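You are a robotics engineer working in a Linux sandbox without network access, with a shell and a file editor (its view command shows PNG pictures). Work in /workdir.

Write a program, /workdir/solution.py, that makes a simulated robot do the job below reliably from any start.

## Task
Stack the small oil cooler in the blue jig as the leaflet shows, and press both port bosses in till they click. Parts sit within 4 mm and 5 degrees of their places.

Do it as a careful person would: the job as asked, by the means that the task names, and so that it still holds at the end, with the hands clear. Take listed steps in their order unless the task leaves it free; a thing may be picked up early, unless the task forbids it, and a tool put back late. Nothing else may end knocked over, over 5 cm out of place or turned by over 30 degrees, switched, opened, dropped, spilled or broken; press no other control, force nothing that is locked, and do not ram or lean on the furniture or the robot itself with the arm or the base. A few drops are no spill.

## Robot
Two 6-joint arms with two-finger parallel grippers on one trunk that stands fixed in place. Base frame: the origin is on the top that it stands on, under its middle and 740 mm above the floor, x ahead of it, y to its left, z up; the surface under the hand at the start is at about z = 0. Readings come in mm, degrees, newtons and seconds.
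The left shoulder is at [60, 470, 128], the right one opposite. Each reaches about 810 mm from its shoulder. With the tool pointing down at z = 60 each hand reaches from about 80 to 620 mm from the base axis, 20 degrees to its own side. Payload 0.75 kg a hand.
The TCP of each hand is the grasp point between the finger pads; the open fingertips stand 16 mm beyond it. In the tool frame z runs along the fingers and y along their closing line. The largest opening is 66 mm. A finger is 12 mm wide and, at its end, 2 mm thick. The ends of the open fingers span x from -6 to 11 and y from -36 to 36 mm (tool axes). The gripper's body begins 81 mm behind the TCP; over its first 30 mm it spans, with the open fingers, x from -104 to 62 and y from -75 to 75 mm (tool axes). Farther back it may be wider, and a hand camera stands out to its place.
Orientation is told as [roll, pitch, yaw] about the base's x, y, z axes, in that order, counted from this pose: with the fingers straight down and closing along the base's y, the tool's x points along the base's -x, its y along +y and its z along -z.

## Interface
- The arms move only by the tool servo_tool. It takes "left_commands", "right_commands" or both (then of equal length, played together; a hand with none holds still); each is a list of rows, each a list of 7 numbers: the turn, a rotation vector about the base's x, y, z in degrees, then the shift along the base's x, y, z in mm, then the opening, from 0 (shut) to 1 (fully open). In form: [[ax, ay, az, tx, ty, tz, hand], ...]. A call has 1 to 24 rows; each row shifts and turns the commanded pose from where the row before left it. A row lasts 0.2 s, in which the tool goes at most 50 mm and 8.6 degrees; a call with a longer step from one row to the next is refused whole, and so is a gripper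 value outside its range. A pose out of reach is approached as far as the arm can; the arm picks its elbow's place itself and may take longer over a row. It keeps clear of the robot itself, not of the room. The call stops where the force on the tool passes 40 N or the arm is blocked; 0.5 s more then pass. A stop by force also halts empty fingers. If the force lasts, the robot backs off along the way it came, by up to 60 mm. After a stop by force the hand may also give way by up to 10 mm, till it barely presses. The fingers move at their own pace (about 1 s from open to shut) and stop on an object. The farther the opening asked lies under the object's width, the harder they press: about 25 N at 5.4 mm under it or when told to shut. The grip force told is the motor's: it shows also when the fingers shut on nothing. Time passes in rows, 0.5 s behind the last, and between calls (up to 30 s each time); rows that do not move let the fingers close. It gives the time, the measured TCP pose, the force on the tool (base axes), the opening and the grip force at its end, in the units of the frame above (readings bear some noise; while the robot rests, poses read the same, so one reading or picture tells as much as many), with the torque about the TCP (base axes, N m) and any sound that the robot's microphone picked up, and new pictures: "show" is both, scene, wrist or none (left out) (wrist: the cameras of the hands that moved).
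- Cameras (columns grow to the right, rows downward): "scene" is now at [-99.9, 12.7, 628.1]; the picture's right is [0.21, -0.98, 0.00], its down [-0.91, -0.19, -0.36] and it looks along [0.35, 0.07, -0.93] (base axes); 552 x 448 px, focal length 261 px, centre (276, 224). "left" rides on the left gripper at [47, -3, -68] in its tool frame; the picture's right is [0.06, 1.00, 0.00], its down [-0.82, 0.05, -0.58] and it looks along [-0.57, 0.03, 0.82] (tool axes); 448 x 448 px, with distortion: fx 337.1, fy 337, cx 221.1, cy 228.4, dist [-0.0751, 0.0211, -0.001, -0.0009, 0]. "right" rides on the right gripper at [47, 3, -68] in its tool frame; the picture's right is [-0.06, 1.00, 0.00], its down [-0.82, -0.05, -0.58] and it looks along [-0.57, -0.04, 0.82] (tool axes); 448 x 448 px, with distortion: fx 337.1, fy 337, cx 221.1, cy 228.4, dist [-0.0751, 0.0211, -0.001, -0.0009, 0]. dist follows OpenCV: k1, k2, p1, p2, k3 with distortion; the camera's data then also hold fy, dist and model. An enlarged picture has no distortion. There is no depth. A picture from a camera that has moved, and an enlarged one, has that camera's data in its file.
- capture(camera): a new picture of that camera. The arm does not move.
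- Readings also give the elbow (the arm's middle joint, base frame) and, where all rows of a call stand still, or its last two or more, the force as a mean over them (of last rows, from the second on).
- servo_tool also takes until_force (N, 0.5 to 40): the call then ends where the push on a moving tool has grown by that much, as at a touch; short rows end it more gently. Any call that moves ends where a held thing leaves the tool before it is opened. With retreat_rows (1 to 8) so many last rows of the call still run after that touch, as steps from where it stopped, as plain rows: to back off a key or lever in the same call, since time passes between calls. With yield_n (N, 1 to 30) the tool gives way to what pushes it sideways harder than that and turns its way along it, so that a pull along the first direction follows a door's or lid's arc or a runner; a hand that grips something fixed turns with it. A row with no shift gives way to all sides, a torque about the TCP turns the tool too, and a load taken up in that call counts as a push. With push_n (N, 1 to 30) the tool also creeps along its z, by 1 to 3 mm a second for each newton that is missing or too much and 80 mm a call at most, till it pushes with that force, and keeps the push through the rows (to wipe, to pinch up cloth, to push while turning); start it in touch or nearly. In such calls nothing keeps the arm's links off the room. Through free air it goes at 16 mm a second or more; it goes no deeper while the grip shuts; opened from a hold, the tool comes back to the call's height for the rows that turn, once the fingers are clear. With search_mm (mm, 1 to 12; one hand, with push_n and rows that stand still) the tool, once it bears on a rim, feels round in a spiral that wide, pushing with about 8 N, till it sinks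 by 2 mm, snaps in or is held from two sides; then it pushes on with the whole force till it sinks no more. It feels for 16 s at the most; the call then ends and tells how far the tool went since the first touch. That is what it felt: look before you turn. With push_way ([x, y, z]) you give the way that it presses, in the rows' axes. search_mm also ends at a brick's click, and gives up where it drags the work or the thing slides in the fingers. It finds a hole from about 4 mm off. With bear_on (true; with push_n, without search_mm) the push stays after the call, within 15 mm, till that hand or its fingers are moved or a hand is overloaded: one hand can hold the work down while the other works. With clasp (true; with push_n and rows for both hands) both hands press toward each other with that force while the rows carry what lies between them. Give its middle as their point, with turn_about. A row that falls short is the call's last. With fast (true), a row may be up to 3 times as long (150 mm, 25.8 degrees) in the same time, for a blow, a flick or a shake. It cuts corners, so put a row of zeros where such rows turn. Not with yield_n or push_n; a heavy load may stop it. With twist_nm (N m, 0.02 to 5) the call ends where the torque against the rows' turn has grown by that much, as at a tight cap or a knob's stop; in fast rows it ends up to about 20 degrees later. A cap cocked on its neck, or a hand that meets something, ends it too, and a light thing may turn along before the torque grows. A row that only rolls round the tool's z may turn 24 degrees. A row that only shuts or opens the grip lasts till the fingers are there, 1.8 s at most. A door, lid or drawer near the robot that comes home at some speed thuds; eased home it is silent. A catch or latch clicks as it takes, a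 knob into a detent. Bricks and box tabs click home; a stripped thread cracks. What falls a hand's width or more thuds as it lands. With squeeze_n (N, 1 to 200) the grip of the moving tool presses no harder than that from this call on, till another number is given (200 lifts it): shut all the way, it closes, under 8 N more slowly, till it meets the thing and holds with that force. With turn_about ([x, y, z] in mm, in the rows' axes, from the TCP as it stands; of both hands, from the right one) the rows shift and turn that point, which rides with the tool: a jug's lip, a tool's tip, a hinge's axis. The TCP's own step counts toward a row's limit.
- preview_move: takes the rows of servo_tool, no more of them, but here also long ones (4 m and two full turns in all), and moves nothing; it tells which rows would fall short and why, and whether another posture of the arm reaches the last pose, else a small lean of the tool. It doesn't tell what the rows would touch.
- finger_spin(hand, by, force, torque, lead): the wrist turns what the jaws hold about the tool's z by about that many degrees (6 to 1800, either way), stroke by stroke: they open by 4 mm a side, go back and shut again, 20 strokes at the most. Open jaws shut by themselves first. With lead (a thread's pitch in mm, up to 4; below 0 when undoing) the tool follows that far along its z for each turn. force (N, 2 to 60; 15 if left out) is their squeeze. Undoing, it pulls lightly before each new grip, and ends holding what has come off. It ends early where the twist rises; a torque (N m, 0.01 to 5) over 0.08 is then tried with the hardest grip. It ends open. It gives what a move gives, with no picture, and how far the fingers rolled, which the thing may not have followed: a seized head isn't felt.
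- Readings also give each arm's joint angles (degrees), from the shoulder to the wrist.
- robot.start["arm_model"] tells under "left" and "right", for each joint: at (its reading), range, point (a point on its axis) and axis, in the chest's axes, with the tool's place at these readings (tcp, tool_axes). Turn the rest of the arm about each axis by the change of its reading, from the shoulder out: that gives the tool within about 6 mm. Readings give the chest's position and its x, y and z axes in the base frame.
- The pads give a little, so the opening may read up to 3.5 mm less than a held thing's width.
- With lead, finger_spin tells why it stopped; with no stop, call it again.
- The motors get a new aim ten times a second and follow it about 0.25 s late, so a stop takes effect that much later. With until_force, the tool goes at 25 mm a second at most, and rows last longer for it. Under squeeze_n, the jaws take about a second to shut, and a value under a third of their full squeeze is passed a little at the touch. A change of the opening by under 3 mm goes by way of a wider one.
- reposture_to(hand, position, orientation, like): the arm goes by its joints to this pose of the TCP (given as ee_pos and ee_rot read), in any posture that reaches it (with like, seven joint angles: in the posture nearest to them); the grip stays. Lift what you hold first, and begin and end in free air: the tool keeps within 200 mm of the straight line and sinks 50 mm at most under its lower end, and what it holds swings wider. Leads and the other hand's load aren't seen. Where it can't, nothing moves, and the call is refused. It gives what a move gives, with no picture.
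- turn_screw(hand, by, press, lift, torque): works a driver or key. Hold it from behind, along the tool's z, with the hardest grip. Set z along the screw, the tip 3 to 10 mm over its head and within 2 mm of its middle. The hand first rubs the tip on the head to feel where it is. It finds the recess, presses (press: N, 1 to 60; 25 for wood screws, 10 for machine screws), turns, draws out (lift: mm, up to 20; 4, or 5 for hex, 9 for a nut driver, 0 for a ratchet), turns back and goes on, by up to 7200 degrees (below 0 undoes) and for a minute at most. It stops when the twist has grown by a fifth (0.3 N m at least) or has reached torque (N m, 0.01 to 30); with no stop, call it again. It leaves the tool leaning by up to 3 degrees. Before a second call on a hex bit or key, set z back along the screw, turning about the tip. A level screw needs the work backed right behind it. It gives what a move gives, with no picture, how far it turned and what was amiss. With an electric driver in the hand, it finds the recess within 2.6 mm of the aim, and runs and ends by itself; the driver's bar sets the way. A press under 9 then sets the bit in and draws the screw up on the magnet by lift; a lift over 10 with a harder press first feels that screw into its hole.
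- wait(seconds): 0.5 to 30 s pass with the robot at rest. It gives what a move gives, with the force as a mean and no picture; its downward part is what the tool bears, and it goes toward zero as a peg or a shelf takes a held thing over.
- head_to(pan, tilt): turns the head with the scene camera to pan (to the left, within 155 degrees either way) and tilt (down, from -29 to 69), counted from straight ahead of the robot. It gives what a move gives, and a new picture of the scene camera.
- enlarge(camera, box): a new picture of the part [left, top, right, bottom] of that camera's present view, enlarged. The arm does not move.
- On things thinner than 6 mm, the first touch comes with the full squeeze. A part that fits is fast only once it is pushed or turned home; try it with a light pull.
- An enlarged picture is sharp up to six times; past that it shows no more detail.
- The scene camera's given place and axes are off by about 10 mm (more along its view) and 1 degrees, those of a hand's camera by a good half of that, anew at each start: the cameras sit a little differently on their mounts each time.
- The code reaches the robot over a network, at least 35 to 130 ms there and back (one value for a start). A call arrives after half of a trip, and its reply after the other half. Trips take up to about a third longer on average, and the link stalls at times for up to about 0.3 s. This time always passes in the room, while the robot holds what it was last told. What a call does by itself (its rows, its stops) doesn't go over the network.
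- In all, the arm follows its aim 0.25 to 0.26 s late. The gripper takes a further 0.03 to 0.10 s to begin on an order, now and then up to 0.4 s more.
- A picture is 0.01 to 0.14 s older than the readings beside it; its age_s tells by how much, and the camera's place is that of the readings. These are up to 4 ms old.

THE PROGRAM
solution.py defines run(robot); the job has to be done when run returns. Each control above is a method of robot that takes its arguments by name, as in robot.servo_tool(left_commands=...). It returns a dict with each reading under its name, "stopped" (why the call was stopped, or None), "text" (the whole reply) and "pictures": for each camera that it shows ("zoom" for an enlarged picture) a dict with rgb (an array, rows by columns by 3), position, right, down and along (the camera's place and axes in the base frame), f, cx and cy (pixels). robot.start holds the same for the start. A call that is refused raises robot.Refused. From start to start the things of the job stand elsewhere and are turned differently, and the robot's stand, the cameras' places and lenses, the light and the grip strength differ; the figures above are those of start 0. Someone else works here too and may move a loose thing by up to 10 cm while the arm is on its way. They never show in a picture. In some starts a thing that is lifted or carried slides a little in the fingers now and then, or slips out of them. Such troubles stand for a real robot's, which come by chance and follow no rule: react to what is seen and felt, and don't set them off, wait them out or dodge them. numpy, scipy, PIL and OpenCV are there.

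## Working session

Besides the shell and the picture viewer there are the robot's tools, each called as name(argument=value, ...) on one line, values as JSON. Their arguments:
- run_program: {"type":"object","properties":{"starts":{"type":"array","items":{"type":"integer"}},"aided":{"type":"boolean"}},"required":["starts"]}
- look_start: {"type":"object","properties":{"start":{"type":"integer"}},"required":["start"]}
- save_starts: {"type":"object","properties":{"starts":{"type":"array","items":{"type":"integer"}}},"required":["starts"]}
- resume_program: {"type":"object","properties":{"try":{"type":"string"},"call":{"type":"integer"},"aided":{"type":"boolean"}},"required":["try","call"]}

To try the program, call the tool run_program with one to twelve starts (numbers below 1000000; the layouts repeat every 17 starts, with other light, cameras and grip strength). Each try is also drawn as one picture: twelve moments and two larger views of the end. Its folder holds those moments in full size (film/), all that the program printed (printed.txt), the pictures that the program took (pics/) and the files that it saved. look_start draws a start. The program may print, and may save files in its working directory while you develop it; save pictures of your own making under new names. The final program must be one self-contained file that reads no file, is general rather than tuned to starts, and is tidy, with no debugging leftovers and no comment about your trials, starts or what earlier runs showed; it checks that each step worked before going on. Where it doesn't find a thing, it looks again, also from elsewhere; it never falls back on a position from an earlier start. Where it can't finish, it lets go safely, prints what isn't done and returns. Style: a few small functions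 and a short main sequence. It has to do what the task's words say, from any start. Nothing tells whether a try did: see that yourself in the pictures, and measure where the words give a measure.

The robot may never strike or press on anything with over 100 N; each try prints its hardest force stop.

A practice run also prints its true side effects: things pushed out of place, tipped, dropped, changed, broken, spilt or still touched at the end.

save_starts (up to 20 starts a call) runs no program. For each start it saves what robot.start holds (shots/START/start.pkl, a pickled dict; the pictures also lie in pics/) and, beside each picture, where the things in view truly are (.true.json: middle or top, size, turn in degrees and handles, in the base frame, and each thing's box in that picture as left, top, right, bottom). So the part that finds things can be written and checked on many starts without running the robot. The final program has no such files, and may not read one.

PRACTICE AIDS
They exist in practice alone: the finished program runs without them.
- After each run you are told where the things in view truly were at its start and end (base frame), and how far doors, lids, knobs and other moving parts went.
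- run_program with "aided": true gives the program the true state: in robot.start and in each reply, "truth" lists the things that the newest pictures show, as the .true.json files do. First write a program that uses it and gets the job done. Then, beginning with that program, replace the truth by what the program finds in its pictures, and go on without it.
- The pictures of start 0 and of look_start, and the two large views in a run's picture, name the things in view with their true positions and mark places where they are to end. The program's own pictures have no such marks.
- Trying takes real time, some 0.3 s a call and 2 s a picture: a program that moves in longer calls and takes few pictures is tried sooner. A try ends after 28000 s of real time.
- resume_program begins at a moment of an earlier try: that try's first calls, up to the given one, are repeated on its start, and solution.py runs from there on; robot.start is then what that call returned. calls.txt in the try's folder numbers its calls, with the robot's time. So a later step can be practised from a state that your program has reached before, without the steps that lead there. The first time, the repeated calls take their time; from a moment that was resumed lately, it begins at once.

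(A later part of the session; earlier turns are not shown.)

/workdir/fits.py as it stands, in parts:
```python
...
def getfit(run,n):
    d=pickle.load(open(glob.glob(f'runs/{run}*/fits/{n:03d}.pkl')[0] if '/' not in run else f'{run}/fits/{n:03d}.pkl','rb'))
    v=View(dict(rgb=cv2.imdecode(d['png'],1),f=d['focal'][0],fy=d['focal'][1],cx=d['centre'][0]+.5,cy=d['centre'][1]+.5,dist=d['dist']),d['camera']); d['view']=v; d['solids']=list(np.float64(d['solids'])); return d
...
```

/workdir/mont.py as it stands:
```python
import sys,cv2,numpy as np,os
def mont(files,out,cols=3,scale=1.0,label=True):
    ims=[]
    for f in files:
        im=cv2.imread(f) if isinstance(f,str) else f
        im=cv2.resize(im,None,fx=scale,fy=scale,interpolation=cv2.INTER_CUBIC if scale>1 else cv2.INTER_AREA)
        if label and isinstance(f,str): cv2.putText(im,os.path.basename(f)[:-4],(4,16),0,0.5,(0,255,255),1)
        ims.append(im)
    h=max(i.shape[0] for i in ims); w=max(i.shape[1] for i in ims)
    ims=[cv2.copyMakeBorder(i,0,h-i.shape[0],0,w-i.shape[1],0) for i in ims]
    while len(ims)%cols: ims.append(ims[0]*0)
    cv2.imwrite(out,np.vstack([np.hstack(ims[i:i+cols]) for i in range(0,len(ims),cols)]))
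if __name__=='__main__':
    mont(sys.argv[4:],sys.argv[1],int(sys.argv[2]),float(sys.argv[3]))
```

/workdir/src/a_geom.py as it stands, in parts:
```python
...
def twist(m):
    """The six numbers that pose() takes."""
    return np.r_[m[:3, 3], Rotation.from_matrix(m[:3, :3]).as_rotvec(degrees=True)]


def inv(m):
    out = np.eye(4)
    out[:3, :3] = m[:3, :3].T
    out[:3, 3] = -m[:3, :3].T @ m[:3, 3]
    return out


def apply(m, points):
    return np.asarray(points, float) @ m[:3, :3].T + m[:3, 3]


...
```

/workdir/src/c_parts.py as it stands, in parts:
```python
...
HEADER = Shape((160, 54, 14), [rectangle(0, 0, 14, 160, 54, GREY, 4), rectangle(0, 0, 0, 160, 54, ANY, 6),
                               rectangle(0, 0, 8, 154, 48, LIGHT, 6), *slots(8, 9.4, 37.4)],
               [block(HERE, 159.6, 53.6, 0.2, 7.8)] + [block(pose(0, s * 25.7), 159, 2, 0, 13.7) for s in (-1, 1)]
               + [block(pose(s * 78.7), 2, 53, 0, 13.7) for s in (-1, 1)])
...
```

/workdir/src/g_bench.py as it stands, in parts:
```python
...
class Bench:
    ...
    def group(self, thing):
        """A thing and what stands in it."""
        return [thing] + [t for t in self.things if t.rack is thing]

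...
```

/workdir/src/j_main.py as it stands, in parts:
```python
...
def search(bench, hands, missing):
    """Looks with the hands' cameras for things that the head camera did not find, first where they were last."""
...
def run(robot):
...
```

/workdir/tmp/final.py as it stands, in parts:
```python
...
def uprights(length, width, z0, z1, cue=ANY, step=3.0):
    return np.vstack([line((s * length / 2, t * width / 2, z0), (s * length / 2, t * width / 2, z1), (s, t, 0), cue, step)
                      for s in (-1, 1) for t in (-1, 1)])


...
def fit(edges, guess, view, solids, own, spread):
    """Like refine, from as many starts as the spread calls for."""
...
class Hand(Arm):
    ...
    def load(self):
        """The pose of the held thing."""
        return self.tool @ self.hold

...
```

```bash
cd /workdir && grep -v scan runs/049_start137/log.txt | cut -c1-150 | awk '/checkpoint 16/{p=1} /checkpoint 18/{p=0} p' | grep -v "see_held" | head -64; echo ...;  grep -v scan runs/049_start137/log.txt | cut -c1-150 | awk '$1>=860 && $1<=953' | grep -v "see_held\|fit_group\|hover\|first" | tail -32
```

```text
565 checkpoint 16
567 == header plate right 0.0 [0. 0. 9.] 0 180 152.0
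571   fit178 visit 0.91 [ 1.  -1.9 -2.3  0.6 -0.1  0.1] 
575   fit179 fit_group 0.83 [ 2.9  2.1  0.2  0.  -0.1  0.5] [0.3 0.2 0.6 0.9 0.5 0.3]
579 gripped t 833.5 gap 53.5 F [-0.4, -0.4, 0.3] fix [-7.8 -2.9  1.5] [ 0.5 -1.6  0.9] 
580 lifted t 836.1 gap 53.5 F [1.1, 0.5, -2.6] fix [-7.8 -2.9  1.5] [ 0.5 -1.6  0.9] 
583 over t 841.7 gap 53.5 F [-0.3, -2.6, -1.9] err [-0.7  0.6 -2.   0.3  0.   0.1] fix [-4.1 -0.4 -0.6] [ 1.1 -1.5  0.1] 
586   fit185 fit_group 0.0 [0. 0. 0. 0. 0. 0.] [4.  4.  3.  1.2 1.2 1.5]
587   fit186 measure 0.77 [-1.7 -0.5  0.9 -0.4 -0.1 -0.2] [0.2 0.7 1.2 0.8 0.9 0.5]
587 first t 843.9 gap 53.5 F [1.5, 1.1, -0.8] err [-3.1 -0.6 -0.9 -0.6  0.2 -0.5] fix [-5.1 -2.6  0.3] [ 0.8 -1.8  0.4] 
591   fit188 fit_group 0.0 [0. 0. 0. 0. 0. 0.] [1.2 1.2 1.  0.4 0.4 0.4]
592   fit189 measure 0.77 [-0.3  0.2 -0.1 -0.   0.   0. ] [0.2 0.5 0.8 0.5 0.5 0.3]
592 hover t 849.6 gap 53.5 F [-0.5, -3.4, -2.5] err [-0.8  0.7  0.9  0.2  0.   0.1] fix [-5.5 -2.8  0.2] [ 0.8 -1.8  0.3] 
593 lowered 0 t 852.4 gap 53.5 F [0.2, 0.6, -0.3] err [-0.6  0.4  0.  -0.1  0.1  0. ] fix [-5.5 -2.8  0.2] [ 0.8 -1.8  0.3] 
594 lowered -2 t 853.8 gap 53.5 F [0.0, 1.5, 3.0] err [ 0.3  0.2 -0.7  0.  -0.3  0.1] fix [-5.5 -2.8  0.2] [ 0.8 -1.8  0.3] 
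599   fit190 shows 0.85 [-0.6  0.4 -0.  -0.1  0.1  0.1] [0.1 0.3 0.5 0.4 0.7 0.4]
599 header plate placed 1 [-0.6  0.4 -0.  -0.1  0.1  0.1]
599 checkpoint 17
601 == upper tank right 0.0 [ 0.  0. 18.] 0 0 152.0
605   fit191 visit 0.89 [-0.9 -2.5  2.9  0.   0.6 -0.2] 
609   fit192 fit_group 0.89 [-1.2  1.8 -0.4  0.  -0.6  0.3] [0.5 0.2 0.9 1.  0.7 0.3]
613 gripped t 881.6 gap 46.5 F [0.0, 3.7, 0.3] fix [-6.9 -2.8 -1.3] [ 0.6 -1.8  0.4] 
614 lifted t 884.2 gap 46.5 F [-0.1, -1.2, -2.8] fix [-6.9 -2.8 -1.3] [ 0.6 -1.8  0.4] 
618 over t 890.8 gap 46.5 F [-1.7, -7.5, -5.4] err [ 0.8 -0.4 -0.8 -0.2 -0.2  0.2] fix [-5.5 -2.8  0.2] [ 0.8 -1.8  0.3] 
621   fit196 fit_group 0.0 [0. 0. 0. 0. 0. 0.] [4.  4.  3.  1.2 1.2 1.5]
622   fit197 measure 0.86 [0.3 0.2 0.8 0.1 0.  0. ] [0.5 1.  1.5 0.9 1.  0.6]
622   fit198 fit_group 0.62 [-0.  0. -0. -0.  0.  0.] [1.2 0.3 0.1 0.1 0.1 0.3]
622 first t 892.7 gap 46.5 F [1.7, 4.4, -1.9] err [ 0.9  1.2 -0.6  0.3  0.5 -0.2] fix [-5.3 -2.4  1. ] [ 0.9 -1.7  0.3] 
624   fit200 fit_group 0.0 [0. 0. 0. 0. 0. 0.] [1.2 1.2 1.  0.4 0.4 0.4]
625   fit201 measure 0.86 [-0.5  0.   0.1 -0.   0.   0. ] [0.3 0.6 0.9 0.6 0.5 0.3]
625   fit202 fit_group 0.69 [ 1.8 -0.1  0.  -0.   0.  -0. ] [0.6 0.3 0.1 0.1 0.1 0.3]
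625 hover t 895.6 gap 46.5 F [0.4, 5.2, -0.2] err [-2.1 -0.1  1.3 -0.  -0.   0.2] fix [-5.4 -2.9  1.1] [ 0.8 -1.7  0.3] 
627   fit204 fit_group 0.0 [0. 0. 0. 0. 0. 0.] [1.2 1.2 1.  0.4 0.4 0.4]
628   fit205 measure 0.89 [ 0.7 -0.2  0.1 -0.  -0.  -0. ] [0.3 0.6 0.9 0.6 0.5 0.3]
628   fit206 fit_group 0.73 [ 0.8 -0.   0.  -0.  -0.  -0. ] [1.1 0.3 0.1 0.1 0.1 0.3]
628 hover t 897.3 gap 46.5 F [-1.1, -1.3, -2.1] err [ 0.   0.2 -0.9  0.3  0.1 -0.3] fix [-5.3 -2.2  1.2] [ 0.8 -1.7  0.3] 
629 lowered -8 t 900.0 gap 46.5 F [-0.2, 1.7, 11.4] err [ 1.5 -0.5  3.4 -0.2 -1.3  0.1] fix [-5.3 -2.2  1.2] [ 0.8 -1.7  0.3] 
631   fit208 fit_group 0.0 [0. 0. 0. 0. 0. 0.] [4.  4.  3.  1.2 1.2 1.5]
632   fit209 measure 0.86 [-0.5  0.2 -0.2  0.  -0.  -0. ] [0.5 1.  1.5 0.9 1.  0.6]
632   fit210 fit_group 0.68 [ 0.2 -0.2  0.  -0.   0.   0.1] [1.  0.3 0.1 0.1 0.1 0.3]
632 first t 901.9 gap 46.5 F [0.2, 0.2, -1.6] err [-1.2 -0.4  2.  -0.1 -0.7 -0. ] fix [-5.3 -2.7  0.9] [ 0.9 -1.7  0.3] 
635   fit212 fit_group 0.0 [0. 0. 0. 0. 0. 0.] [1.2 1.2 1.  0.4 0.4 0.4]
636   fit213 measure 0.89 [ 0.2 -0.1  0.1  0.   0.   0. ] [0.3 0.6 0.9 0.6 0.5 0.3]
636   fit214 fit_group 0.71 [ 0.5 -0.1  0.  -0.   0.   0. ] [1.4 0.3 0.1 0.1 0.1 0.3]
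636 hover t 906.0 gap 46.5 F [-0.4, -0.6, -2.9] err [ 0.4  0.5 -0.4  0.4 -0.3  0. ] fix [-5.  -2.3  1. ] [ 0.9 -1.7  0.3] 
637 lowered -8 t 908.7 gap 46.5 F [0.9, 4.2, 12.7] err [ 1.6  0.2  3.5 -0.2 -1.3  0. ] fix [-5.  -2.3  1. ] [ 0.9 -1.7  0.3] 
639   fit216 fit_group 0.0 [0. 0. 0. 0. 0. 0.] [4.  4.  3.  1.2 1.2 1.5]
640   fit217 measure 0.86 [ 0.2  0.1  0.2  0.  -0.  -0. ] [0.5 1.  1.5 0.9 1.  0.6]
640   fit218 fit_group 0.64 [ 0.5 -0.1  0.  -0.  -0.  -0.1] [1.  0.3 0.1 0.1 0.1 0.3]
640 first t 910.6 gap 46.5 F [-0.5, -5.4, -2.8] err [-1.2 -0.2  3.  -0.1 -0.7  0.1] fix [-5.1 -2.3  1.2] [ 0.9 -1.7  0.3] 
643   fit220 fit_group 0.0 [0. 0. 0. 0. 0. 0.] [1.2 1.2 1.  0.4 0.4 0.4]
644   fit221 measure 0.87 [ 0.3  0.1 -0.   0.   0.1  0.1] [0.3 0.6 0.9 0.6 0.5 0.3]
644   fit222 fit_group 0.66 [ 0.2 -0.1  0.  -0.  -0.  -0. ] [1.4 0.3 0.1 0.1 0.1 0.3]
644 hover t 914.6 gap 46.5 F [0.2, 0.0, -1.8] err [-0.3 -0.2 -0.8  0.2 -0.4  0.1] fix [-5.1 -1.7  1.2] [ 0.9 -1.6  0.2] 
645 lowered -8 t 917.0 gap 46.5 F [1.3, 4.5, 15.3] err [ 1.8  0.2  3.5 -0.  -1.4  0.1] fix [-5.1 -1.7  1.2] [ 0.9 -1.6  0.2] 
647   fit224 fit_group 0.0 [0. 0. 0. 0. 0. 0.] [4.  4.  3.  1.2 1.2 1.5]
648   fit225 measure 0.87 [-0.3 -0.   0.1 -0.  -0.1 -0. ] [0.5 1.  1.5 0.9 1.  0.6]
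648   fit226 fit_group 0.66 [ 0.1 -0.2  0.  -0.   0.   0.1] [1.3 0.3 0.1 0.1 0.1 0.3]
648 first t 918.8 gap 46.5 F [-0.2, -3.5, -3.2] err [ 1.2  0.7 -1.6  0.  -0.5  0.1] fix [-5.2 -2.3  1.3] [ 0.9 -1.7  0.2] 
650   fit228 fit_group 0.0 [0. 0. 0. 0. 0. 0.] [1.2 1.2 1.  0.4 0.4 0.4]
651   fit229 measure 0.88 [ 0.4  0.2 -0.1 -0.   0.1  0.1] [0.3 0.6 0.9 0.6 0.5 0.3]
651   fit230 fit_group 0.66 [ 0.3 -0.1  0.  -0.   0.   0. ] [1.5 0.3 0.1 0.1 0.1 0.3]
651 hover t 921.8 gap 46.5 F [-0.9, -8.5, -4.4] err [-0.1 -0.1  0.8 -0.  -0.4  0.2] fix [-5.4 -1.6  1.1] [ 0.9 -1.6  0.2] 
652 lowered -8 t 924.5 gap 46.5 F [0.5, 1.1, 11.8] err [ 1.6  0.4  3.5 -0.2 -1.5 -0. ] fix [-5.4 -1.6  1.1] [ 0.9 -1.6  0.2] 
...
868 lowered 10 t 1198.3 gap 46.4 F [-1.0, 2.0, -0.6] err [-1.9 -0.7  8.7  0.   0.8  0.2] fix [-6.1 -3.4 -1.1] [ 0.9 -1.8  0.3] 
869 lowered 8 t 1200.1 gap 46.4 F [-0.7, 2.4, -1.9] err [ 0.2  0.9 10.  -0.1 -0.2  0.2] fix [-6.1 -3.4 -1.1] [ 0.9 -1.8  0.3] 
870 lowered 6 t 1201.9 gap 46.4 F [-0.3, -0.2, -1.2] err [-2.2  0.4  3.9  0.1  0.6  0.1] fix [-6.1 -3.4 -1.1] [ 0.9 -1.8  0.3] 
871 lowered 4 t 1203.3 gap 46.4 F [1.6, 1.0, -0.9] err [ 0.7 -0.2  5.3 -0.1 -0.3  0.3] fix [-6.1 -3.4 -1.1] [ 0.9 -1.8  0.3] 
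872 lowered 2 t 1204.7 gap 46.4 F [0.0, 1.9, 0.0] err [-1.9  0.2  0.5 -0.   0.7  0.2] fix [-6.1 -3.4 -1.1] [ 0.9 -1.8  0.3] 
873 lowered 0 t 1206.1 gap 46.4 F [0.0, 3.8, -2.5] err [-0.3  0.1  1.6  0.  -0.2 -0.1] fix [-6.1 -3.4 -1.1] [ 0.9 -1.8  0.3] 
874 lowered -2 t 1207.9 gap 46.4 F [-0.6, -1.1, 9.5] err [-2.8  0.5 -1.8  0.1  0.5  0.1] fix [-6.1 -3.4 -1.1] [ 0.9 -1.8  0.3] 
884 stances [85. 73. 43. 51.]
885 stances [86. 63. 50. 52.]
885 recovered [array([  41.9, -264.5,  103.2]), array([203. , 171. ,   0.4]), array([102.6, 347.3,  -0.6])]
887 == upper tank right -20.0 [ 0.  0. 18.] 0 180 152.0
892   fit403 visit 0.9 [-0.4 -0.3  3.7  0.1  0.3 -0.4] 
901 gripped t 1250.1 gap 46.7 F [0.5, 0.8, -0.2] fix [-4.5 -5.  -0.3] [ 1.1 -2.1  0.2] 
902 lifted t 1252.7 gap 46.7 F [0.3, -1.7, -3.0] fix [-4.5 -5.  -0.3] [ 1.1 -2.1  0.2] 
906 over t 1261.6 gap 46.7 F [-1.1, -4.1, -3.8] err [ 4.1 -0.2  0.3  1.8 -1.5 -0.5] fix [-3.8 -3.3  1.5] [ 1.4 -1.9  0.3] 
914   fit409 measure 0.91 [-0.4  0.5 -0.6  0.1 -0.2  0.3] [0.7 1.5 2.4 0.9 1.1 0.9]
918   fit413 measure 0.88 [ 0.1 -0.4 -0.3  0.  -0.1  0.1] [0.4 0.7 1.  0.6 0.6 0.4]
919 lowered -8 t 1276.0 gap 46.7 F [0.5, 0.5, 13.0] err [-2.6  0.1  3.6  0.2  1.3  0.1] fix [-3.7 -1.6  1. ] [ 1.3 -1.6 -0. ] 
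922   fit419 measure 0.91 [-0.5  0.6  0.1  0.   0.1 -0.2] [0.7 1.5 2.4 0.9 1.1 0.9]
929   fit423 measure 0.89 [ 0.5 -0.1 -0.2 -0.  -0.   0. ] [0.4 0.7 1.  0.6 0.6 0.4]
930 lowered -8 t 1288.3 gap 46.7 F [-0.1, 1.6, 11.4] err [-1.2 -0.   3.5  0.1  1.2 -0.2] fix [-3.4 -2.   0.8] [ 1.3 -1.7  0.1] 
933   fit429 measure 0.88 [-0.4  0.2 -0.1  0.   0.1 -0. ] [0.7 1.5 2.4 0.9 1.1 0.9]
936   fit433 measure 0.83 [ 0.3 -0.3 -0.1  0.  -0.1  0.1] [0.4 0.7 1.  0.6 0.6 0.4]
939   fit437 measure 0.81 [-0.1  0.1  0.  -0.  -0.   0. ] [0.4 0.7 1.  0.6 0.6 0.4]
940 lowered -8 t 1297.4 gap 46.7 F [-0.3, -3.4, 8.0] err [-1.9  0.2  3.1  0.2  1.4 -0.1] fix [-3.5 -1.8  0.7] [ 1.2 -1.7  0. ] 
943   fit443 measure 0.81 [-0.   0.   0.5  0.   0.  -0.1] [0.6 1.2 1.9 0.9 1.1 0.9]
946   fit447 measure 0.85 [ 0.4 -0.3 -0.2  0.  -0.   0.1] [0.4 0.7 0.9 0.6 0.6 0.4]
947 lowered -8 t 1305.1 gap 46.7 F [0.3, -0.6, 8.6] err [-1.8 -0.1  0.3  0.1  0.9  0.1] fix [-3.9 -2.1  1. ] [ 1.2 -1.7  0. ] 
948 lowered -2 t 1306.9 gap 46.7 F [0.6, -2.7, -0.3] err [-0.5 -0.2  1.1  0.   0.2  0.1] fix [-3.9 -2.1  1. ] [ 1.2 -1.7  0. ] 
953   fit449 shows 0.91 [ 0.9  1.   0.2 -0.   0.   0.1] [0.4 0.4 0.5 0.4 0.8 0.5]
953 upper tank placed 1 [ 0.9  1.   0.2 -0.   0.   0.1]
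953 checkpoint 18
```

View /workdir/runs/049_start137/film.png

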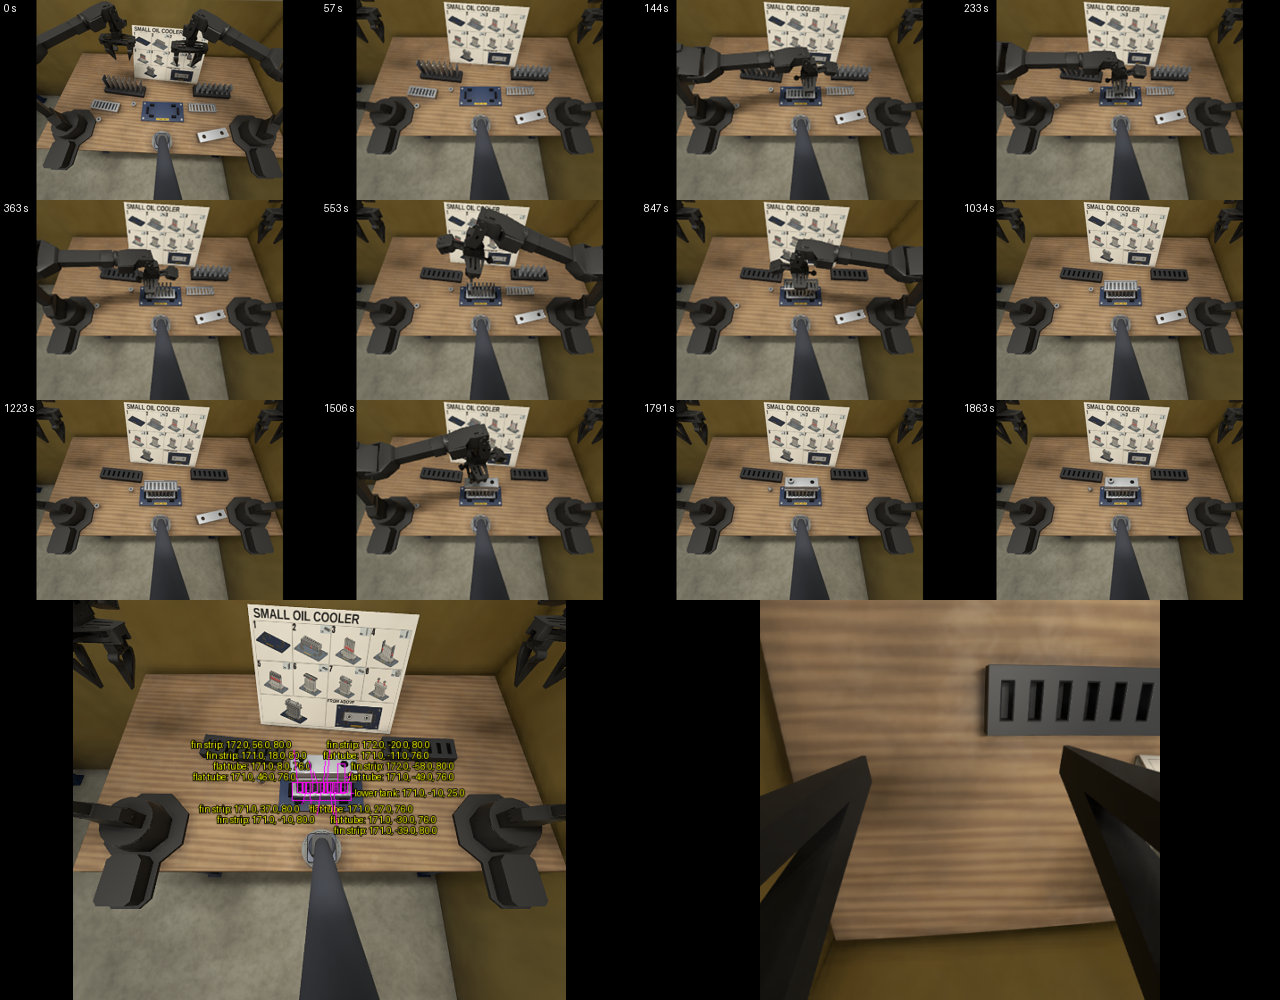

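```bash
cd /workdir && cat fits.py | head -40; python3 fits.py 049_start137 2 0.9 190 198 202 214 && python3 -c "
from PIL import Image; print(Image.open('/workdir/tmp/a.png').size)"
```

```text
import sys
from dev import *
globals().update(load('a_geom','b_vision'))
from mont import mont
def getfit(run,n):
    d=pickle.load(open(glob.glob(f'runs/{run}*/fits/{n:03d}.pkl')[0] if '/' not in run else f'{run}/fits/{n:03d}.pkl','rb'))
    v=View(dict(rgb=cv2.imdecode(d['png'],1),f=d['focal'][0],fy=d['focal'][1],cx=d['centre'][0]+.5,cy=d['centre'][1]+.5,dist=d['dist']),d['camera']); d['view']=v; d['solids']=list(np.float64(d['solids'])); return d
def show(d,s=1.0,m=None,edges=None,raw=False):
    m=d['m'] if m is None else m; v=d['view']; e=d['edges'] if edges is None else edges
    im=draw(v,moved(m,e)[:0 if raw else None],d['solids']+[x@inv(m) for x in d['own']],s)
    return im
if __name__=='__main__':
    raw='raw' in sys.argv; a=[x for x in sys.argv[1:] if x!='raw']; run='runs/'+a[0]; cols=int(a[1]); s=float(a[2]); ims=[]
    for n in a[3:]:
        if ':' in n: run,n=n.split(':'); run='runs/'+run
        for k in range(int(n.split('-')[0]),int(n.split('-')[-1])+1):
            d=getfit(run,k); im=show(d,s,raw=raw); cv2.putText(im,f"{k} {d['who']} {d['share']:.2f}",(4,16),0,.5,(0,255,255),1); ims.append(im)
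    mont(ims,'tmp/a.png',cols)
(994, 806)
```

View /workdir/tmp/a.png

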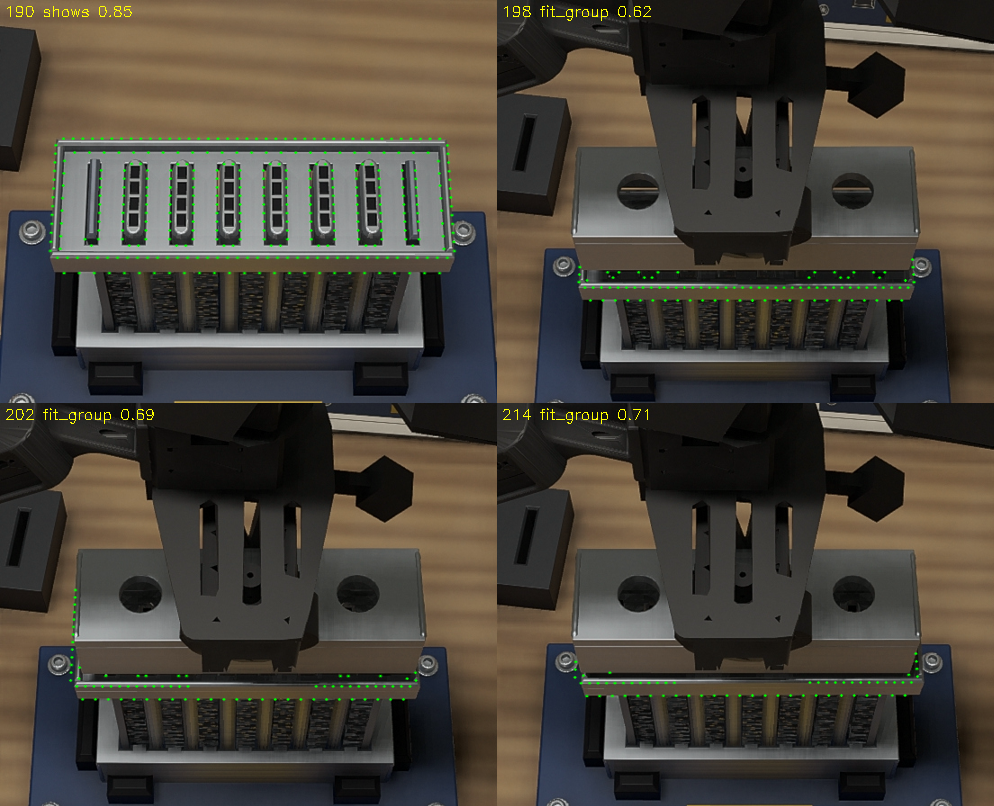

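```bash
cd /workdir && cat dev.py | head -30; sed -n 1,261p src/b_vision.py
```

```text
import json,glob,os,pickle,numpy as np,cv2
np.set_printoptions(precision=2,suppress=True,linewidth=200)
def loadpic(f):
    d=json.load(open(f[:-4]+'.json')); d['rgb']=cv2.imread(f)[:,:,::-1].copy(); d['file']=f; return d
def pics(run): return sorted(glob.glob(run+'/pics/*.png'))
def load(*names):
    g={}
    for n in names: exec(compile(open(f'/workdir/src/{n}.py').read(),f'/workdir/src/{n}.py','exec'),g)
    return {k:v for k,v in g.items() if not k.startswith('__')}
def draw(view,edges,solids=(),s=2,col=(0,255,0),im=None):
    if im is None: im=cv2.resize(view.rgb[:,:,::-1],None,fx=s,fy=s,interpolation=cv2.INTER_CUBIC)
    e,p,n=view.sight(edges,solids)
    for u in p: cv2.circle(im,tuple(np.int32(((u+.5)*s-.5)*16)),12,col,-1,cv2.LINE_AA,4)
    return im
def rectify(view,m,z,hx,hy,s=6):
    X,Y=np.meshgrid(-hx+np.arange(2*hx*s)/s,hy-np.arange(2*hy*s)/s)
    P=np.stack([X,Y,X*0+z],-1)@m[:3,:3].T+m[:3,3]
    u=view.project(P).astype('f4'); im=cv2.remap(view.rgb[:,:,::-1],u,None,cv2.INTER_CUBIC)
    for k in range(-hx//10*10,hx,10):
        cv2.line(im,((k+hx)*s,0),((k+hx)*s,8),(0,255,0)); cv2.putText(im,str(k),((k+hx)*s-8,20),0,.35,(0,255,0))
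    for k in range(-hy//10*10,hy,10):
        cv2.line(im,(0,(hy-k)*s),(8,(hy-k)*s),(0,255,0)); cv2.putText(im,str(k),(10,(hy-k)*s+4),0,.35,(0,255,0))
    return im
def pnp(view,P,U):
    K=np.array([[view.focal[0],0,view.centre[0]],[0,view.focal[1],view.centre[1]],[0,0,1]])
    ok,r,t=cv2.solvePnP(np.float64(P),np.float64(U),K,view.dist,flags=cv2.SOLVEPNP_SQPNP)
    m=np.eye(4); m[:3,:3]=cv2.Rodrigues(r)[0]; m[:3,3]=t.ravel(); return view.camera@m


# ---------------------------------------------------------------- outlines and their fit to pictures

# What a picture does on crossing an edge outward, as a direction in Lab colour; ANY takes every contrast.
ANY, DARK, LIGHT = (0, 0, 0), (1, 0, 0), (-1, 0, 0)
GREY, YELLOW, BROWN = (0, 0.4, 1.6), (-0.4, 0, -0.9), (-0.4, -1, 0.3)
ALIKE = 12      # so many samples of an outline err alike


def line(a, b, out=(0, 0, 0), cue=ANY, step=3.0, trim=1.0):
    """Samples of an edge; each row holds a point, the tangent, the outward side and the colour cue."""
    a, b = np.array(a, float), np.array(b, float)
    length = np.linalg.norm(b - a)
    n = max(1, round((length - 2 * trim) / step))
    along = trim + (np.arange(n) + 0.5) / n * (length - 2 * trim)
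    tangent = (b - a) / length
    return np.c_[a + along[:, None] * tangent, np.tile(np.r_[tangent, out, cue], (n, 1))]


def rectangle(x, y, z, length, width, cue=ANY, step=3.0, trim=1.0):
    a, b = length / 2, width / 2
    return np.vstack([line((x - a, y + s * b, z), (x + a, y + s * b, z), (0, s, 0), cue, step, trim) for s in (-1, 1)]
                     + [line((x + s * a, y - b, z), (x + s * a, y + b, z), (s, 0, 0), cue, step, trim) for s in (-1, 1)])


def uprights(length, width, z0, z1, cue=ANY, step=3.0):
    return np.vstack([line((s * length / 2, t * width / 2, z0), (s * length / 2, t * width / 2, z1), (s, t, 0), cue, step)
                      for s in (-1, 1) for t in (-1, 1)])


def circle(x, y, z, radius, cue=ANY, n=24):
    a = np.arange(n) * 2 * np.pi / n
    out = np.c_[np.cos(a), np.sin(a), 0 * a]
    return np.c_[out * radius + (x, y, z), np.cross((0, 0, 1), out), out, np.tile(cue, (n, 1))]


def moved(m, edges):
    r = m[:3, :3].T
    return np.c_[apply(m, edges[:, :3]), edges[:, 3:6] @ r, edges[:, 6:9] @ r, edges[:, 9:]]


def block(m, length, width, z0, z1):
    """A box as six planes (n, d); inside, n.p + d is negative."""
    planes = np.array([[1, 0, 0, -length / 2], [-1, 0, 0, -length / 2], [0, 1, 0, -width / 2],
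                       [0, -1, 0, -width / 2], [0, 0, 1, -z1], [0, 0, -1, z0]], float)
    return planes @ inv(m)


def hidden(points, eye, solids):
    """Which points lie behind one of the convex solids."""
    if not len(solids):
        return np.zeros(len(points), bool)
    planes = np.array(solids)
    start = planes[..., :3] @ points.T + planes[..., 3:]
    rate = (planes[..., :3] @ eye + planes[..., 3])[..., None] - start
    t = -start / np.where(abs(rate) < 1e-9, 1e-9, rate)
    enter = np.where(rate < 0, t, 0).max(1).clip(0)
    leave = np.where(rate >= 0, t, 1).min(1).clip(None, 1)
    return (enter < leave).any(0)


class View:
    """A picture with its lens, its camera's pose and its colour gradients."""

    def __init__(self, picture, camera=None):
        self.rgb = picture["rgb"]
        self.camera = camera if camera is not None else frame(
            picture["position"], picture["right"], picture["down"], picture["along"])
        self.focal = np.array([picture["f"], picture.get("fy", picture["f"])])
        self.centre = np.array([picture["cx"], picture["cy"]]) - 0.5
        self.dist = np.array(picture.get("dist", np.zeros(5)), float)
        self.size = np.array(self.rgb.shape[1::-1])
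        lab = cv2.cvtColor(self.rgb.astype("f4") / 255, cv2.COLOR_RGB2Lab)
        self.lab = lab * np.float32([2.0, 2.5, 2.5])
        smooth = cv2.GaussianBlur(self.lab, (0, 0), 0.8)
        self.slopes = [cv2.Scharr(smooth, cv2.CV_32F, *d, scale=1 / 32) for d in ((1, 0), (0, 1))]

    def project(self, points):
        local = (points - self.camera[:3, 3]) @ self.camera[:3, :3]
        xy = (local[..., :2] / np.maximum(local[..., 2:], 1.0)).clip(-3, 3)
        if self.dist.any():
            k1, k2, p1, p2, k3 = self.dist
            x, y, r2 = xy[..., :1], xy[..., 1:], (xy ** 2).sum(-1, keepdims=True).clip(None, 1.5)
            xy = xy * (1 + r2 * (k1 + r2 * (k2 + r2 * k3))) + 2 * (p2 * x + p1 * y) * xy + r2 * (p2, p1)
        return xy * self.focal + self.centre

    def inside(self, pixels, margin=3):
        return ((pixels > margin) & (pixels < self.size - 1 - margin)).all(-1)

    def box(self, points):
        """The part of the picture, in its own proportions, that holds the points."""
        pixels = self.project(np.array(points, float))
        half = self.size / 2 * np.clip((np.ptp(pixels, axis=0) / self.size).max(), 1 / 6, 1)
        middle = np.clip((pixels.min(0) + pixels.max(0)) / 2, half, self.size - half)
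        return [int(round(v)) for v in (*(middle - half), *(middle + half))]

    def scale(self, point):
        """Pixels per millimetre at a point."""
        return self.focal[0] / max((point - self.camera[:3, 3]) @ self.camera[:3, 2], 1.0)

    def tint(self, points):
        """How far from grey the picture is at most of some points."""
        light, a, b = cv2.remap(self.lab, self.project(points).astype("f4")[None], None, cv2.INTER_LINEAR)[0].T
        return np.median(np.hypot(a, b) / (light + 32))

    def sight(self, edges, solids, margin=3):
        """The visible samples of the edges, their pixels and their outward normals in the picture."""
        pixels = self.project(edges[:, :3])
        keep = self.inside(pixels, margin)
        keep[keep] = ~hidden(edges[keep, :3], self.camera[:3, 3], solids)
        edges, pixels = edges[keep], pixels[keep]
        normal = unit(self.project(edges[:, :3] + 0.1 * edges[:, 3:6]) - pixels)[:, ::-1] * (1, -1)
        side = ((self.project(edges[:, :3] + 0.1 * edges[:, 6:9]) - pixels) * normal).sum(1)
        return edges, pixels, normal * np.where(side < 0, -1, 1)[:, None]

    def contrast(self, pixels, normal, cue):
        """How clearly (0 to 1) an edge of that direction and cue runs through each pixel; pixels is N x K x 2."""
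        gx, gy = (cv2.remap(g, pixels.astype("f4"), None, cv2.INTER_LINEAR) for g in self.slopes)
        nx, ny = (normal[:, i, None, None].astype("f4") for i in (0, 1))
        across, along = gx * nx + gy * ny, gy * nx - gx * ny
        size = np.sqrt(np.einsum("nkc,nkc->nk", across, across))
        cued = np.einsum("nkc,nc->nk", across, cue.astype("f4"))
        strength = np.where(cue.any(1)[:, None], cued, size) - 0.7 * np.sqrt(np.einsum("nkc,nkc->nk", along, along))
        strength = (strength - 0.7).clip(0)
        return strength / (strength + 6)

    def peaks(self, pixels, normal, cue, reach):
        """Offsets and clarities of the five clearest edges across each sample."""
        steps = np.arange(-int(reach) - 4, int(reach) + 5)
        c = self.contrast(pixels[:, None] + steps[:, None] * normal[:, None], normal, cue)
        left, mid, right = c[:, :-2], c[:, 1:-1], c[:, 2:]
        clarity = mid * ((mid > left) & (mid >= right))
        offset = steps[1:-1] + 0.5 * (right - left) / np.maximum(2 * mid - left - right, 1e-6)
        best = np.argsort(-clarity, 1)[:, :5]
        return np.take_along_axis(offset, best, 1).clip(-999, 999), np.take_along_axis(clarity, best, 1)


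def matches(view, edges, solids, blur):
    """For the visible samples: their points, normals, offsets to the picture's edges, and weights."""
    edges, pixels, normal = view.sight(edges, solids)
    if not len(edges):
        return None
    offset, clarity = view.peaks(pixels, normal, edges[:, 9:], 2.5 * blur)
    odds = clarity ** 2 * np.exp(-0.5 * (offset / blur) ** 2)
    total = odds.sum(1)
    return edges[:, :3], normal, (odds * offset).sum(1) / (total + 1e-9), total / (total + 0.04)


def refine(edges, guess, views, solids=(), own=(), spread=(5, 5, 5, 2, 2, 2), prior=None, blur=2.0):
    """Fits the pose of a model to the pictures' edges, first loosely (blur, mm), then tightly.

    spread is how far the pose may be from the prior, in the model's axes; own are the model's solids, which move
    with it. Gives the pose, the share of the visible outline that was found, and the pose's covariance.
    """
    prior = guess if prior is None else prior
    stiffness = np.linalg.inv(covariance(spread))
    for width in np.r_[np.geomspace(blur, 0.25, 7), 0.25, 0.25]:
        hessian, gradient, weights = stiffness.copy(), stiffness @ twist(inv(guess) @ prior), []
        placed, blocking = moved(guess, edges), list(solids) + [s @ inv(guess) for s in own]
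        for view in views:
            sigma = max(0.9, width * view.scale(placed[:, :3].mean(0)))
            found = matches(view, placed, blocking, sigma)
            if found is None:
                continue
            points, normal, offset, weight = found
            pixels = view.project(points)
            pull = np.stack([((view.project(points + 0.01 * axis) - pixels) * normal).sum(1) * 100
                             for axis in guess[:3, :3].T], 1)
            jacobian = np.c_[pull, np.cross(apply(inv(guess), points), pull) * DEG]
            weighted = jacobian.T * weight / (1.5 * sigma) ** 2
            hessian += weighted @ jacobian
            gradient += weighted @ offset
            weights.extend(weight)
        guess = guess @ pose(*np.linalg.solve(hessian, gradient))
    share = np.mean(weights) if len(weights) >= 8 else 0.0
    return guess, share, np.linalg.inv(stiffness + (hessian - stiffness) / ALIKE)


def covariance(spread):
    return spread if np.ndim(spread) == 2 else np.diag(np.square(np.array(spread, float)))


def fit(edges, guess, view, solids, own, spread):
    """Like refine, from as many starts as the spread calls for."""
    spread = covariance(spread)
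    sizes, ways = np.linalg.eigh(spread[:3, :3])
    shifts = cloud(*[(0, -1.4 * s, 1.4 * s) if s > 2.4 else [0] for s in np.sqrt(sizes)]) @ ways.T
    shifts = shifts[abs(shifts @ unit((guess[:3, 3] - view.camera[:3, 3]) @ guess[:3, :3])).argsort()][:13]
    turns = cloud(*[s * np.arange(-2, 3) if s > 4 else [0] for s in np.sqrt(np.diag(spread)[3:])])

    def worth(found):
        change = twist(inv(guess) @ found[0])
        return found[1] - 0.01 * change @ np.linalg.solve(spread, change)

    blur = np.sqrt(sizes[-1]).clip(1.2, 2.5)
    m, share, doubt = max((refine(edges, guess @ pose(*shift, *turn), [view], solids, own, spread, guess, blur)
                           for shift in shifts for turn in turns), key=worth)
    change = twist(inv(guess) @ m)
    return guess @ pose(*(change - (1 - 1 / ALIKE) * doubt @ np.linalg.solve(spread, change))), share, doubt


class Plan:
    """A level patch at height z as the views show it from above, for trying a model at every place in it."""

    def __init__(self, views, middle, half, z, cell, solids=()):
        self.z, self.cell, self.eye, self.maps, self.layers = z, cell, views[0].camera[:3, 3], {}, []
        self.half = np.int32(np.ceil(np.ones(2) * half / cell))
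        self.middle = np.array(middle[:2], float)
        x, y = np.meshgrid(*(m + cell * np.arange(-h, h + 1) for m, h in zip(self.middle, self.half)), indexing="ij")
        points = np.dstack([x, y, np.full_like(x, z)])
        free = ~hidden(points[::4, ::4].reshape(-1, 3), self.eye, solids).reshape(x[::4, ::4].shape)
        free = cv2.resize(cv2.erode(np.uint8(free), None), x.shape[::-1]) > 0
        for view in views:
            pixels = view.project(points).astype("f4")
            source = cv2.GaussianBlur(view.lab, (0, 0), max(0.4, 0.4 * cell * view.scale(np.r_[self.middle, z])))
            lab = cv2.remap(source, pixels, None, cv2.INTER_LINEAR, borderMode=cv2.BORDER_REPLICATE)
            slopes = [cv2.Scharr(lab, cv2.CV_32F, *d, scale=1 / 32) for d in ((0, 1), (1, 0))]
            self.layers.append((*slopes, view.inside(pixels) & free))

    def contrast(self, cue, sector):
        sector %= 16 if any(cue) else 8
        if (cue, sector) not in self.maps:
            c, s = np.float32(np.cos(sector * np.pi / 8)), np.float32(np.sin(sector * np.pi / 8))
            best = 0
            for gx, gy, seen in self.layers:
                across, along = gx * c + gy * s, gy * c - gx * s
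                size = across @ np.float32(cue) if any(cue) else np.sqrt(np.einsum("ijc,ijc->ij", across, across))
                size = (size - 0.7 * np.sqrt(np.einsum("ijc,ijc->ij", along, along)) - 1).clip(0) * seen
                best = np.maximum(best, size / (size + 6))
            self.maps[cue, sector] = cv2.GaussianBlur(cv2.dilate(best, None), (0, 0), 0.7)
        return self.maps[cue, sector]

    def search(self, edges, guess, span, turns, own=(), count=4, apart=8.0):
        """The best few (score, pose) within span of the guess, which stands at the patch's middle."""
        span = np.int32(np.ones(2) * span / self.cell)
        scores = np.zeros((len(turns), *(2 * span + 1)), "f4")
        for score, turn in zip(scores, turns):
            m = guess @ pose(rz=turn)
            placed = moved(m, edges)
            placed = placed[~hidden(placed[:, :3], self.eye, [s @ inv(m) for s in own])]
            flat, ahead, aside = (self.onto(placed[:, :3] + 0.1 * d) for d in (0, placed[:, 3:6], placed[:, 6:9]))
            normal = unit(ahead - flat)[:, ::-1] * (1, -1)
            normal *= np.where(((aside - flat) * normal).sum(1) < 0, -1, 1)[:, None]
            sectors = np.int32(np.round(np.arctan2(normal[:, 1], normal[:, 0]) * 8 / np.pi))
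            corners = np.int32(np.round((flat - self.middle) / self.cell)) + self.half - span
            for (i, j), sector, cue in zip(corners, sectors, placed[:, 9:]):
                if min(i, j) >= 0 and i <= 2 * (self.half - span)[0] and j <= 2 * (self.half - span)[1]:
                    score += self.contrast(tuple(cue), sector)[i:i + score.shape[0], j:j + score.shape[1]]
            score /= max(len(placed), 1)
        top, found, r = scores.max(0), [], int(apart / self.cell)
        for _ in range(count):
            i, j = np.unravel_index(top.argmax(), top.shape)
            shift = (np.array([i, j]) - span) * self.cell
            found.append((top[i, j], pose(*shift) @ guess @ pose(rz=turns[scores[:, i, j].argmax()])))
            top[max(0, i - r):i + r + 1, max(0, j - r):j + r + 1] = 0
        return found

    def onto(self, points):
        ray = points - self.eye
        return self.eye[:2] + ray[:, :2] * ((self.z - self.eye[2]) / np.minimum(ray[:, 2:], -1))
```

```bash
cd /workdir && cat > tmp/hd.py <<'E'
import sys; sys.path.insert(0,'/workdir')
from fits import *
globals().update(load('a_geom','b_vision','c_parts'))
import re
from multiprocessing import Pool
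def job(run):
    L=[l for l in open(run+'/log.txt')]
    ns=[];touched=0;prev=''
    for l in L:
        if 'lowered -8' in l: touched+=1
        m=re.search(r'fit(\d+) (\w+)',l)
        if m:
            if m.group(2)=='fit_group' and prev=='measure': ns.append((int(m.group(1)),touched))
            prev=m.group(2)
    out=[];anchor=None
    for n,t in ns[:14]:
        d=getfit(run,n)
        if tuple(np.round(d['extra'],2))!=(2,1,0.1,0.1,0.1,0.4): continue
        if anchor is None: anchor=d['guess']
        v=d['view']
        a=twist(inv(anchor)@d['m'])[:2]
        e=np.vstack([HEADER.edges,uprights(160,54,0,14,step=1.0)])
        m,s,c=fit(e,anchor,v,d['solids'],HEADER.solids,(2,1,.1,.1,.1,.4))
        b=twist(inv(anchor)@m)[:2]
        side=np.sign(apply(inv(anchor),v.camera[:3,3])[1])
        e=np.vstack([HEADER.edges[HEADER.edges[:,1]*side>20],uprights(160,54,0,14,step=1.0)])
        e=e[e[:,1]*side>20]
        m,s2,c2=fit(e,anchor,v,d['solids'],HEADER.solids,(1.5,1,.1,.1,.1,.4))
        out.append((run[5:],n,t,a,b,twist(inv(anchor)@m)[:2],d['share'],s,s2,np.sqrt(c2[0,0])))
    return out
runs=sorted(glob.glob('runs/04[2-9]_start*'))
with Pool(os.cpu_count()) as p: R=sum(p.map(job,runs),[])
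pickle.dump(R,open('tmp/hd.pkl','wb'))
for t,name in ((0,'untouched'),(1,'touched')):
    S=[r for r in R if (r[2]>0)==t]
    print(name,len(S))
    for k,nm in ((3,'old'),(4,'uprights'),(5,'front')):
        X=np.array([r[k] for r in S]); print('  ',nm,'rms',np.sqrt((X**2).mean(0)),'p95',np.percentile(abs(X),95,axis=0),'max',abs(X).max(0),'share',np.percentile([r[k+3] for r in S],[0,5,50]))
for r in R:
    if abs(r[3][0])>1.3 or abs(r[5][0])>1.0: print(r[0],r[1],r[2],r[3],r[4],r[5],round(r[8],2),round(r[9],2))
E
nproc; OMP_NUM_THREADS=1 python3 tmp/hd.py | head -70
```

```text
2
untouched 117
   old rms [0.77 0.08] p95 [2.1  0.17] max [3.24 0.24] share [0.53 0.61 0.68]
   uprights rms [0.08 0.08] p95 [0.16 0.16] max [0.33 0.23] share [0.6  0.68 0.73]
   front rms [0.08 0.07] p95 [0.19 0.15] max [0.29 0.22] share [0.73 0.78 0.84]
touched 29
   old rms [2.72 0.39] p95 [4.71 0.75] max [4.81 0.84] share [0.6  0.62 0.67]
   uprights rms [0.74 0.35] p95 [1.15 0.68] max [1.45 0.74] share [0.66 0.67 0.72]
   front rms [0.72 0.35] p95 [1.11 0.68] max [1.4  0.74] share [0.76 0.8  0.83]
044_start94 202 0 [ 2.5  -0.11] [ 0.01 -0.1 ] [ 0.01 -0.1 ] 0.84 0.41
044_start94 206 0 [ 2.85 -0.06] [ 0.02 -0.05] [ 0.01 -0.06] 0.84 0.42
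046_start112 209 1 [ 0.89 -0.33] [ 1.13 -0.3 ] [ 1.09 -0.32] 0.85 0.42
046_start112 213 1 [ 1.13 -0.46] [ 1.17 -0.37] [ 1.13 -0.37] 0.83 0.42
047_start128 229 0 [1.34 0.01] [0.07 0.04] [0.07 0.04] 0.84 0.41
049_start134 212 0 [ 2.99 -0.03] [ 0.03 -0.03] [ 0.02 -0.03] 0.83 0.42
049_start134 216 0 [ 3.24 -0.07] [ 0.04 -0.02] [-0.   -0.02] 0.82 0.42
049_start134 220 1 [2.68 0.03] [0.97 0.03] [0.91 0.04] 0.82 0.42
049_start134 224 1 [ 2.7  -0.07] [ 0.96 -0.05] [ 0.92 -0.05] 0.81 0.42
049_start136 210 0 [ 3.   -0.01] [0.   0.04] [0.   0.04] 0.81 0.42
049_start136 214 0 [ 2.   -0.03] [0.01 0.01] [0.01 0.01] 0.82 0.43
049_start137 202 0 [ 1.8 -0.1] [ 0.   -0.03] [ 0.   -0.03] 0.79 0.41
049_start137 206 0 [ 2.57 -0.12] [ 0.02 -0.06] [ 0.01 -0.06] 0.79 0.42
049_start137 210 1 [ 2.81 -0.35] [ 0.38 -0.3 ] [ 0.37 -0.31] 0.82 0.42
049_start137 214 1 [ 3.32 -0.41] [ 0.39 -0.34] [ 0.38 -0.34] 0.8 0.42
049_start137 218 2 [ 3.78 -0.47] [ 0.72 -0.39] [ 0.7  -0.42] 0.84 0.42
049_start137 222 2 [ 3.97 -0.57] [ 0.73 -0.51] [ 0.7  -0.51] 0.82 0.42
049_start137 226 3 [ 4.06 -0.76] [ 0.84 -0.69] [ 0.82 -0.67] 0.83 0.42
049_start137 230 3 [ 4.32 -0.84] [ 0.93 -0.74] [ 0.82 -0.74] 0.81 0.42
049_start137 234 4 [ 4.53 -0.3 ] [ 1.11 -0.21] [ 1.04 -0.22] 0.84 0.42
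049_start137 238 4 [ 4.74 -0.35] [ 0.96 -0.27] [ 1.05 -0.27] 0.81 0.42
049_start137 242 5 [ 4.61 -0.34] [ 1.09 -0.24] [ 1.05 -0.23] 0.83 0.42
049_start137 246 5 [ 4.65 -0.35] [ 1.12 -0.28] [ 1.02 -0.32] 0.82 0.42
049_start137 250 6 [ 4.81 -0.74] [ 1.45 -0.68] [ 1.4  -0.69] 0.84 0.42
```

```bash
cd /workdir && python3 fits.py 049_start137 3 0.85 454 455 456 457 460 463 464 465 467
```

```text
(no output)
```

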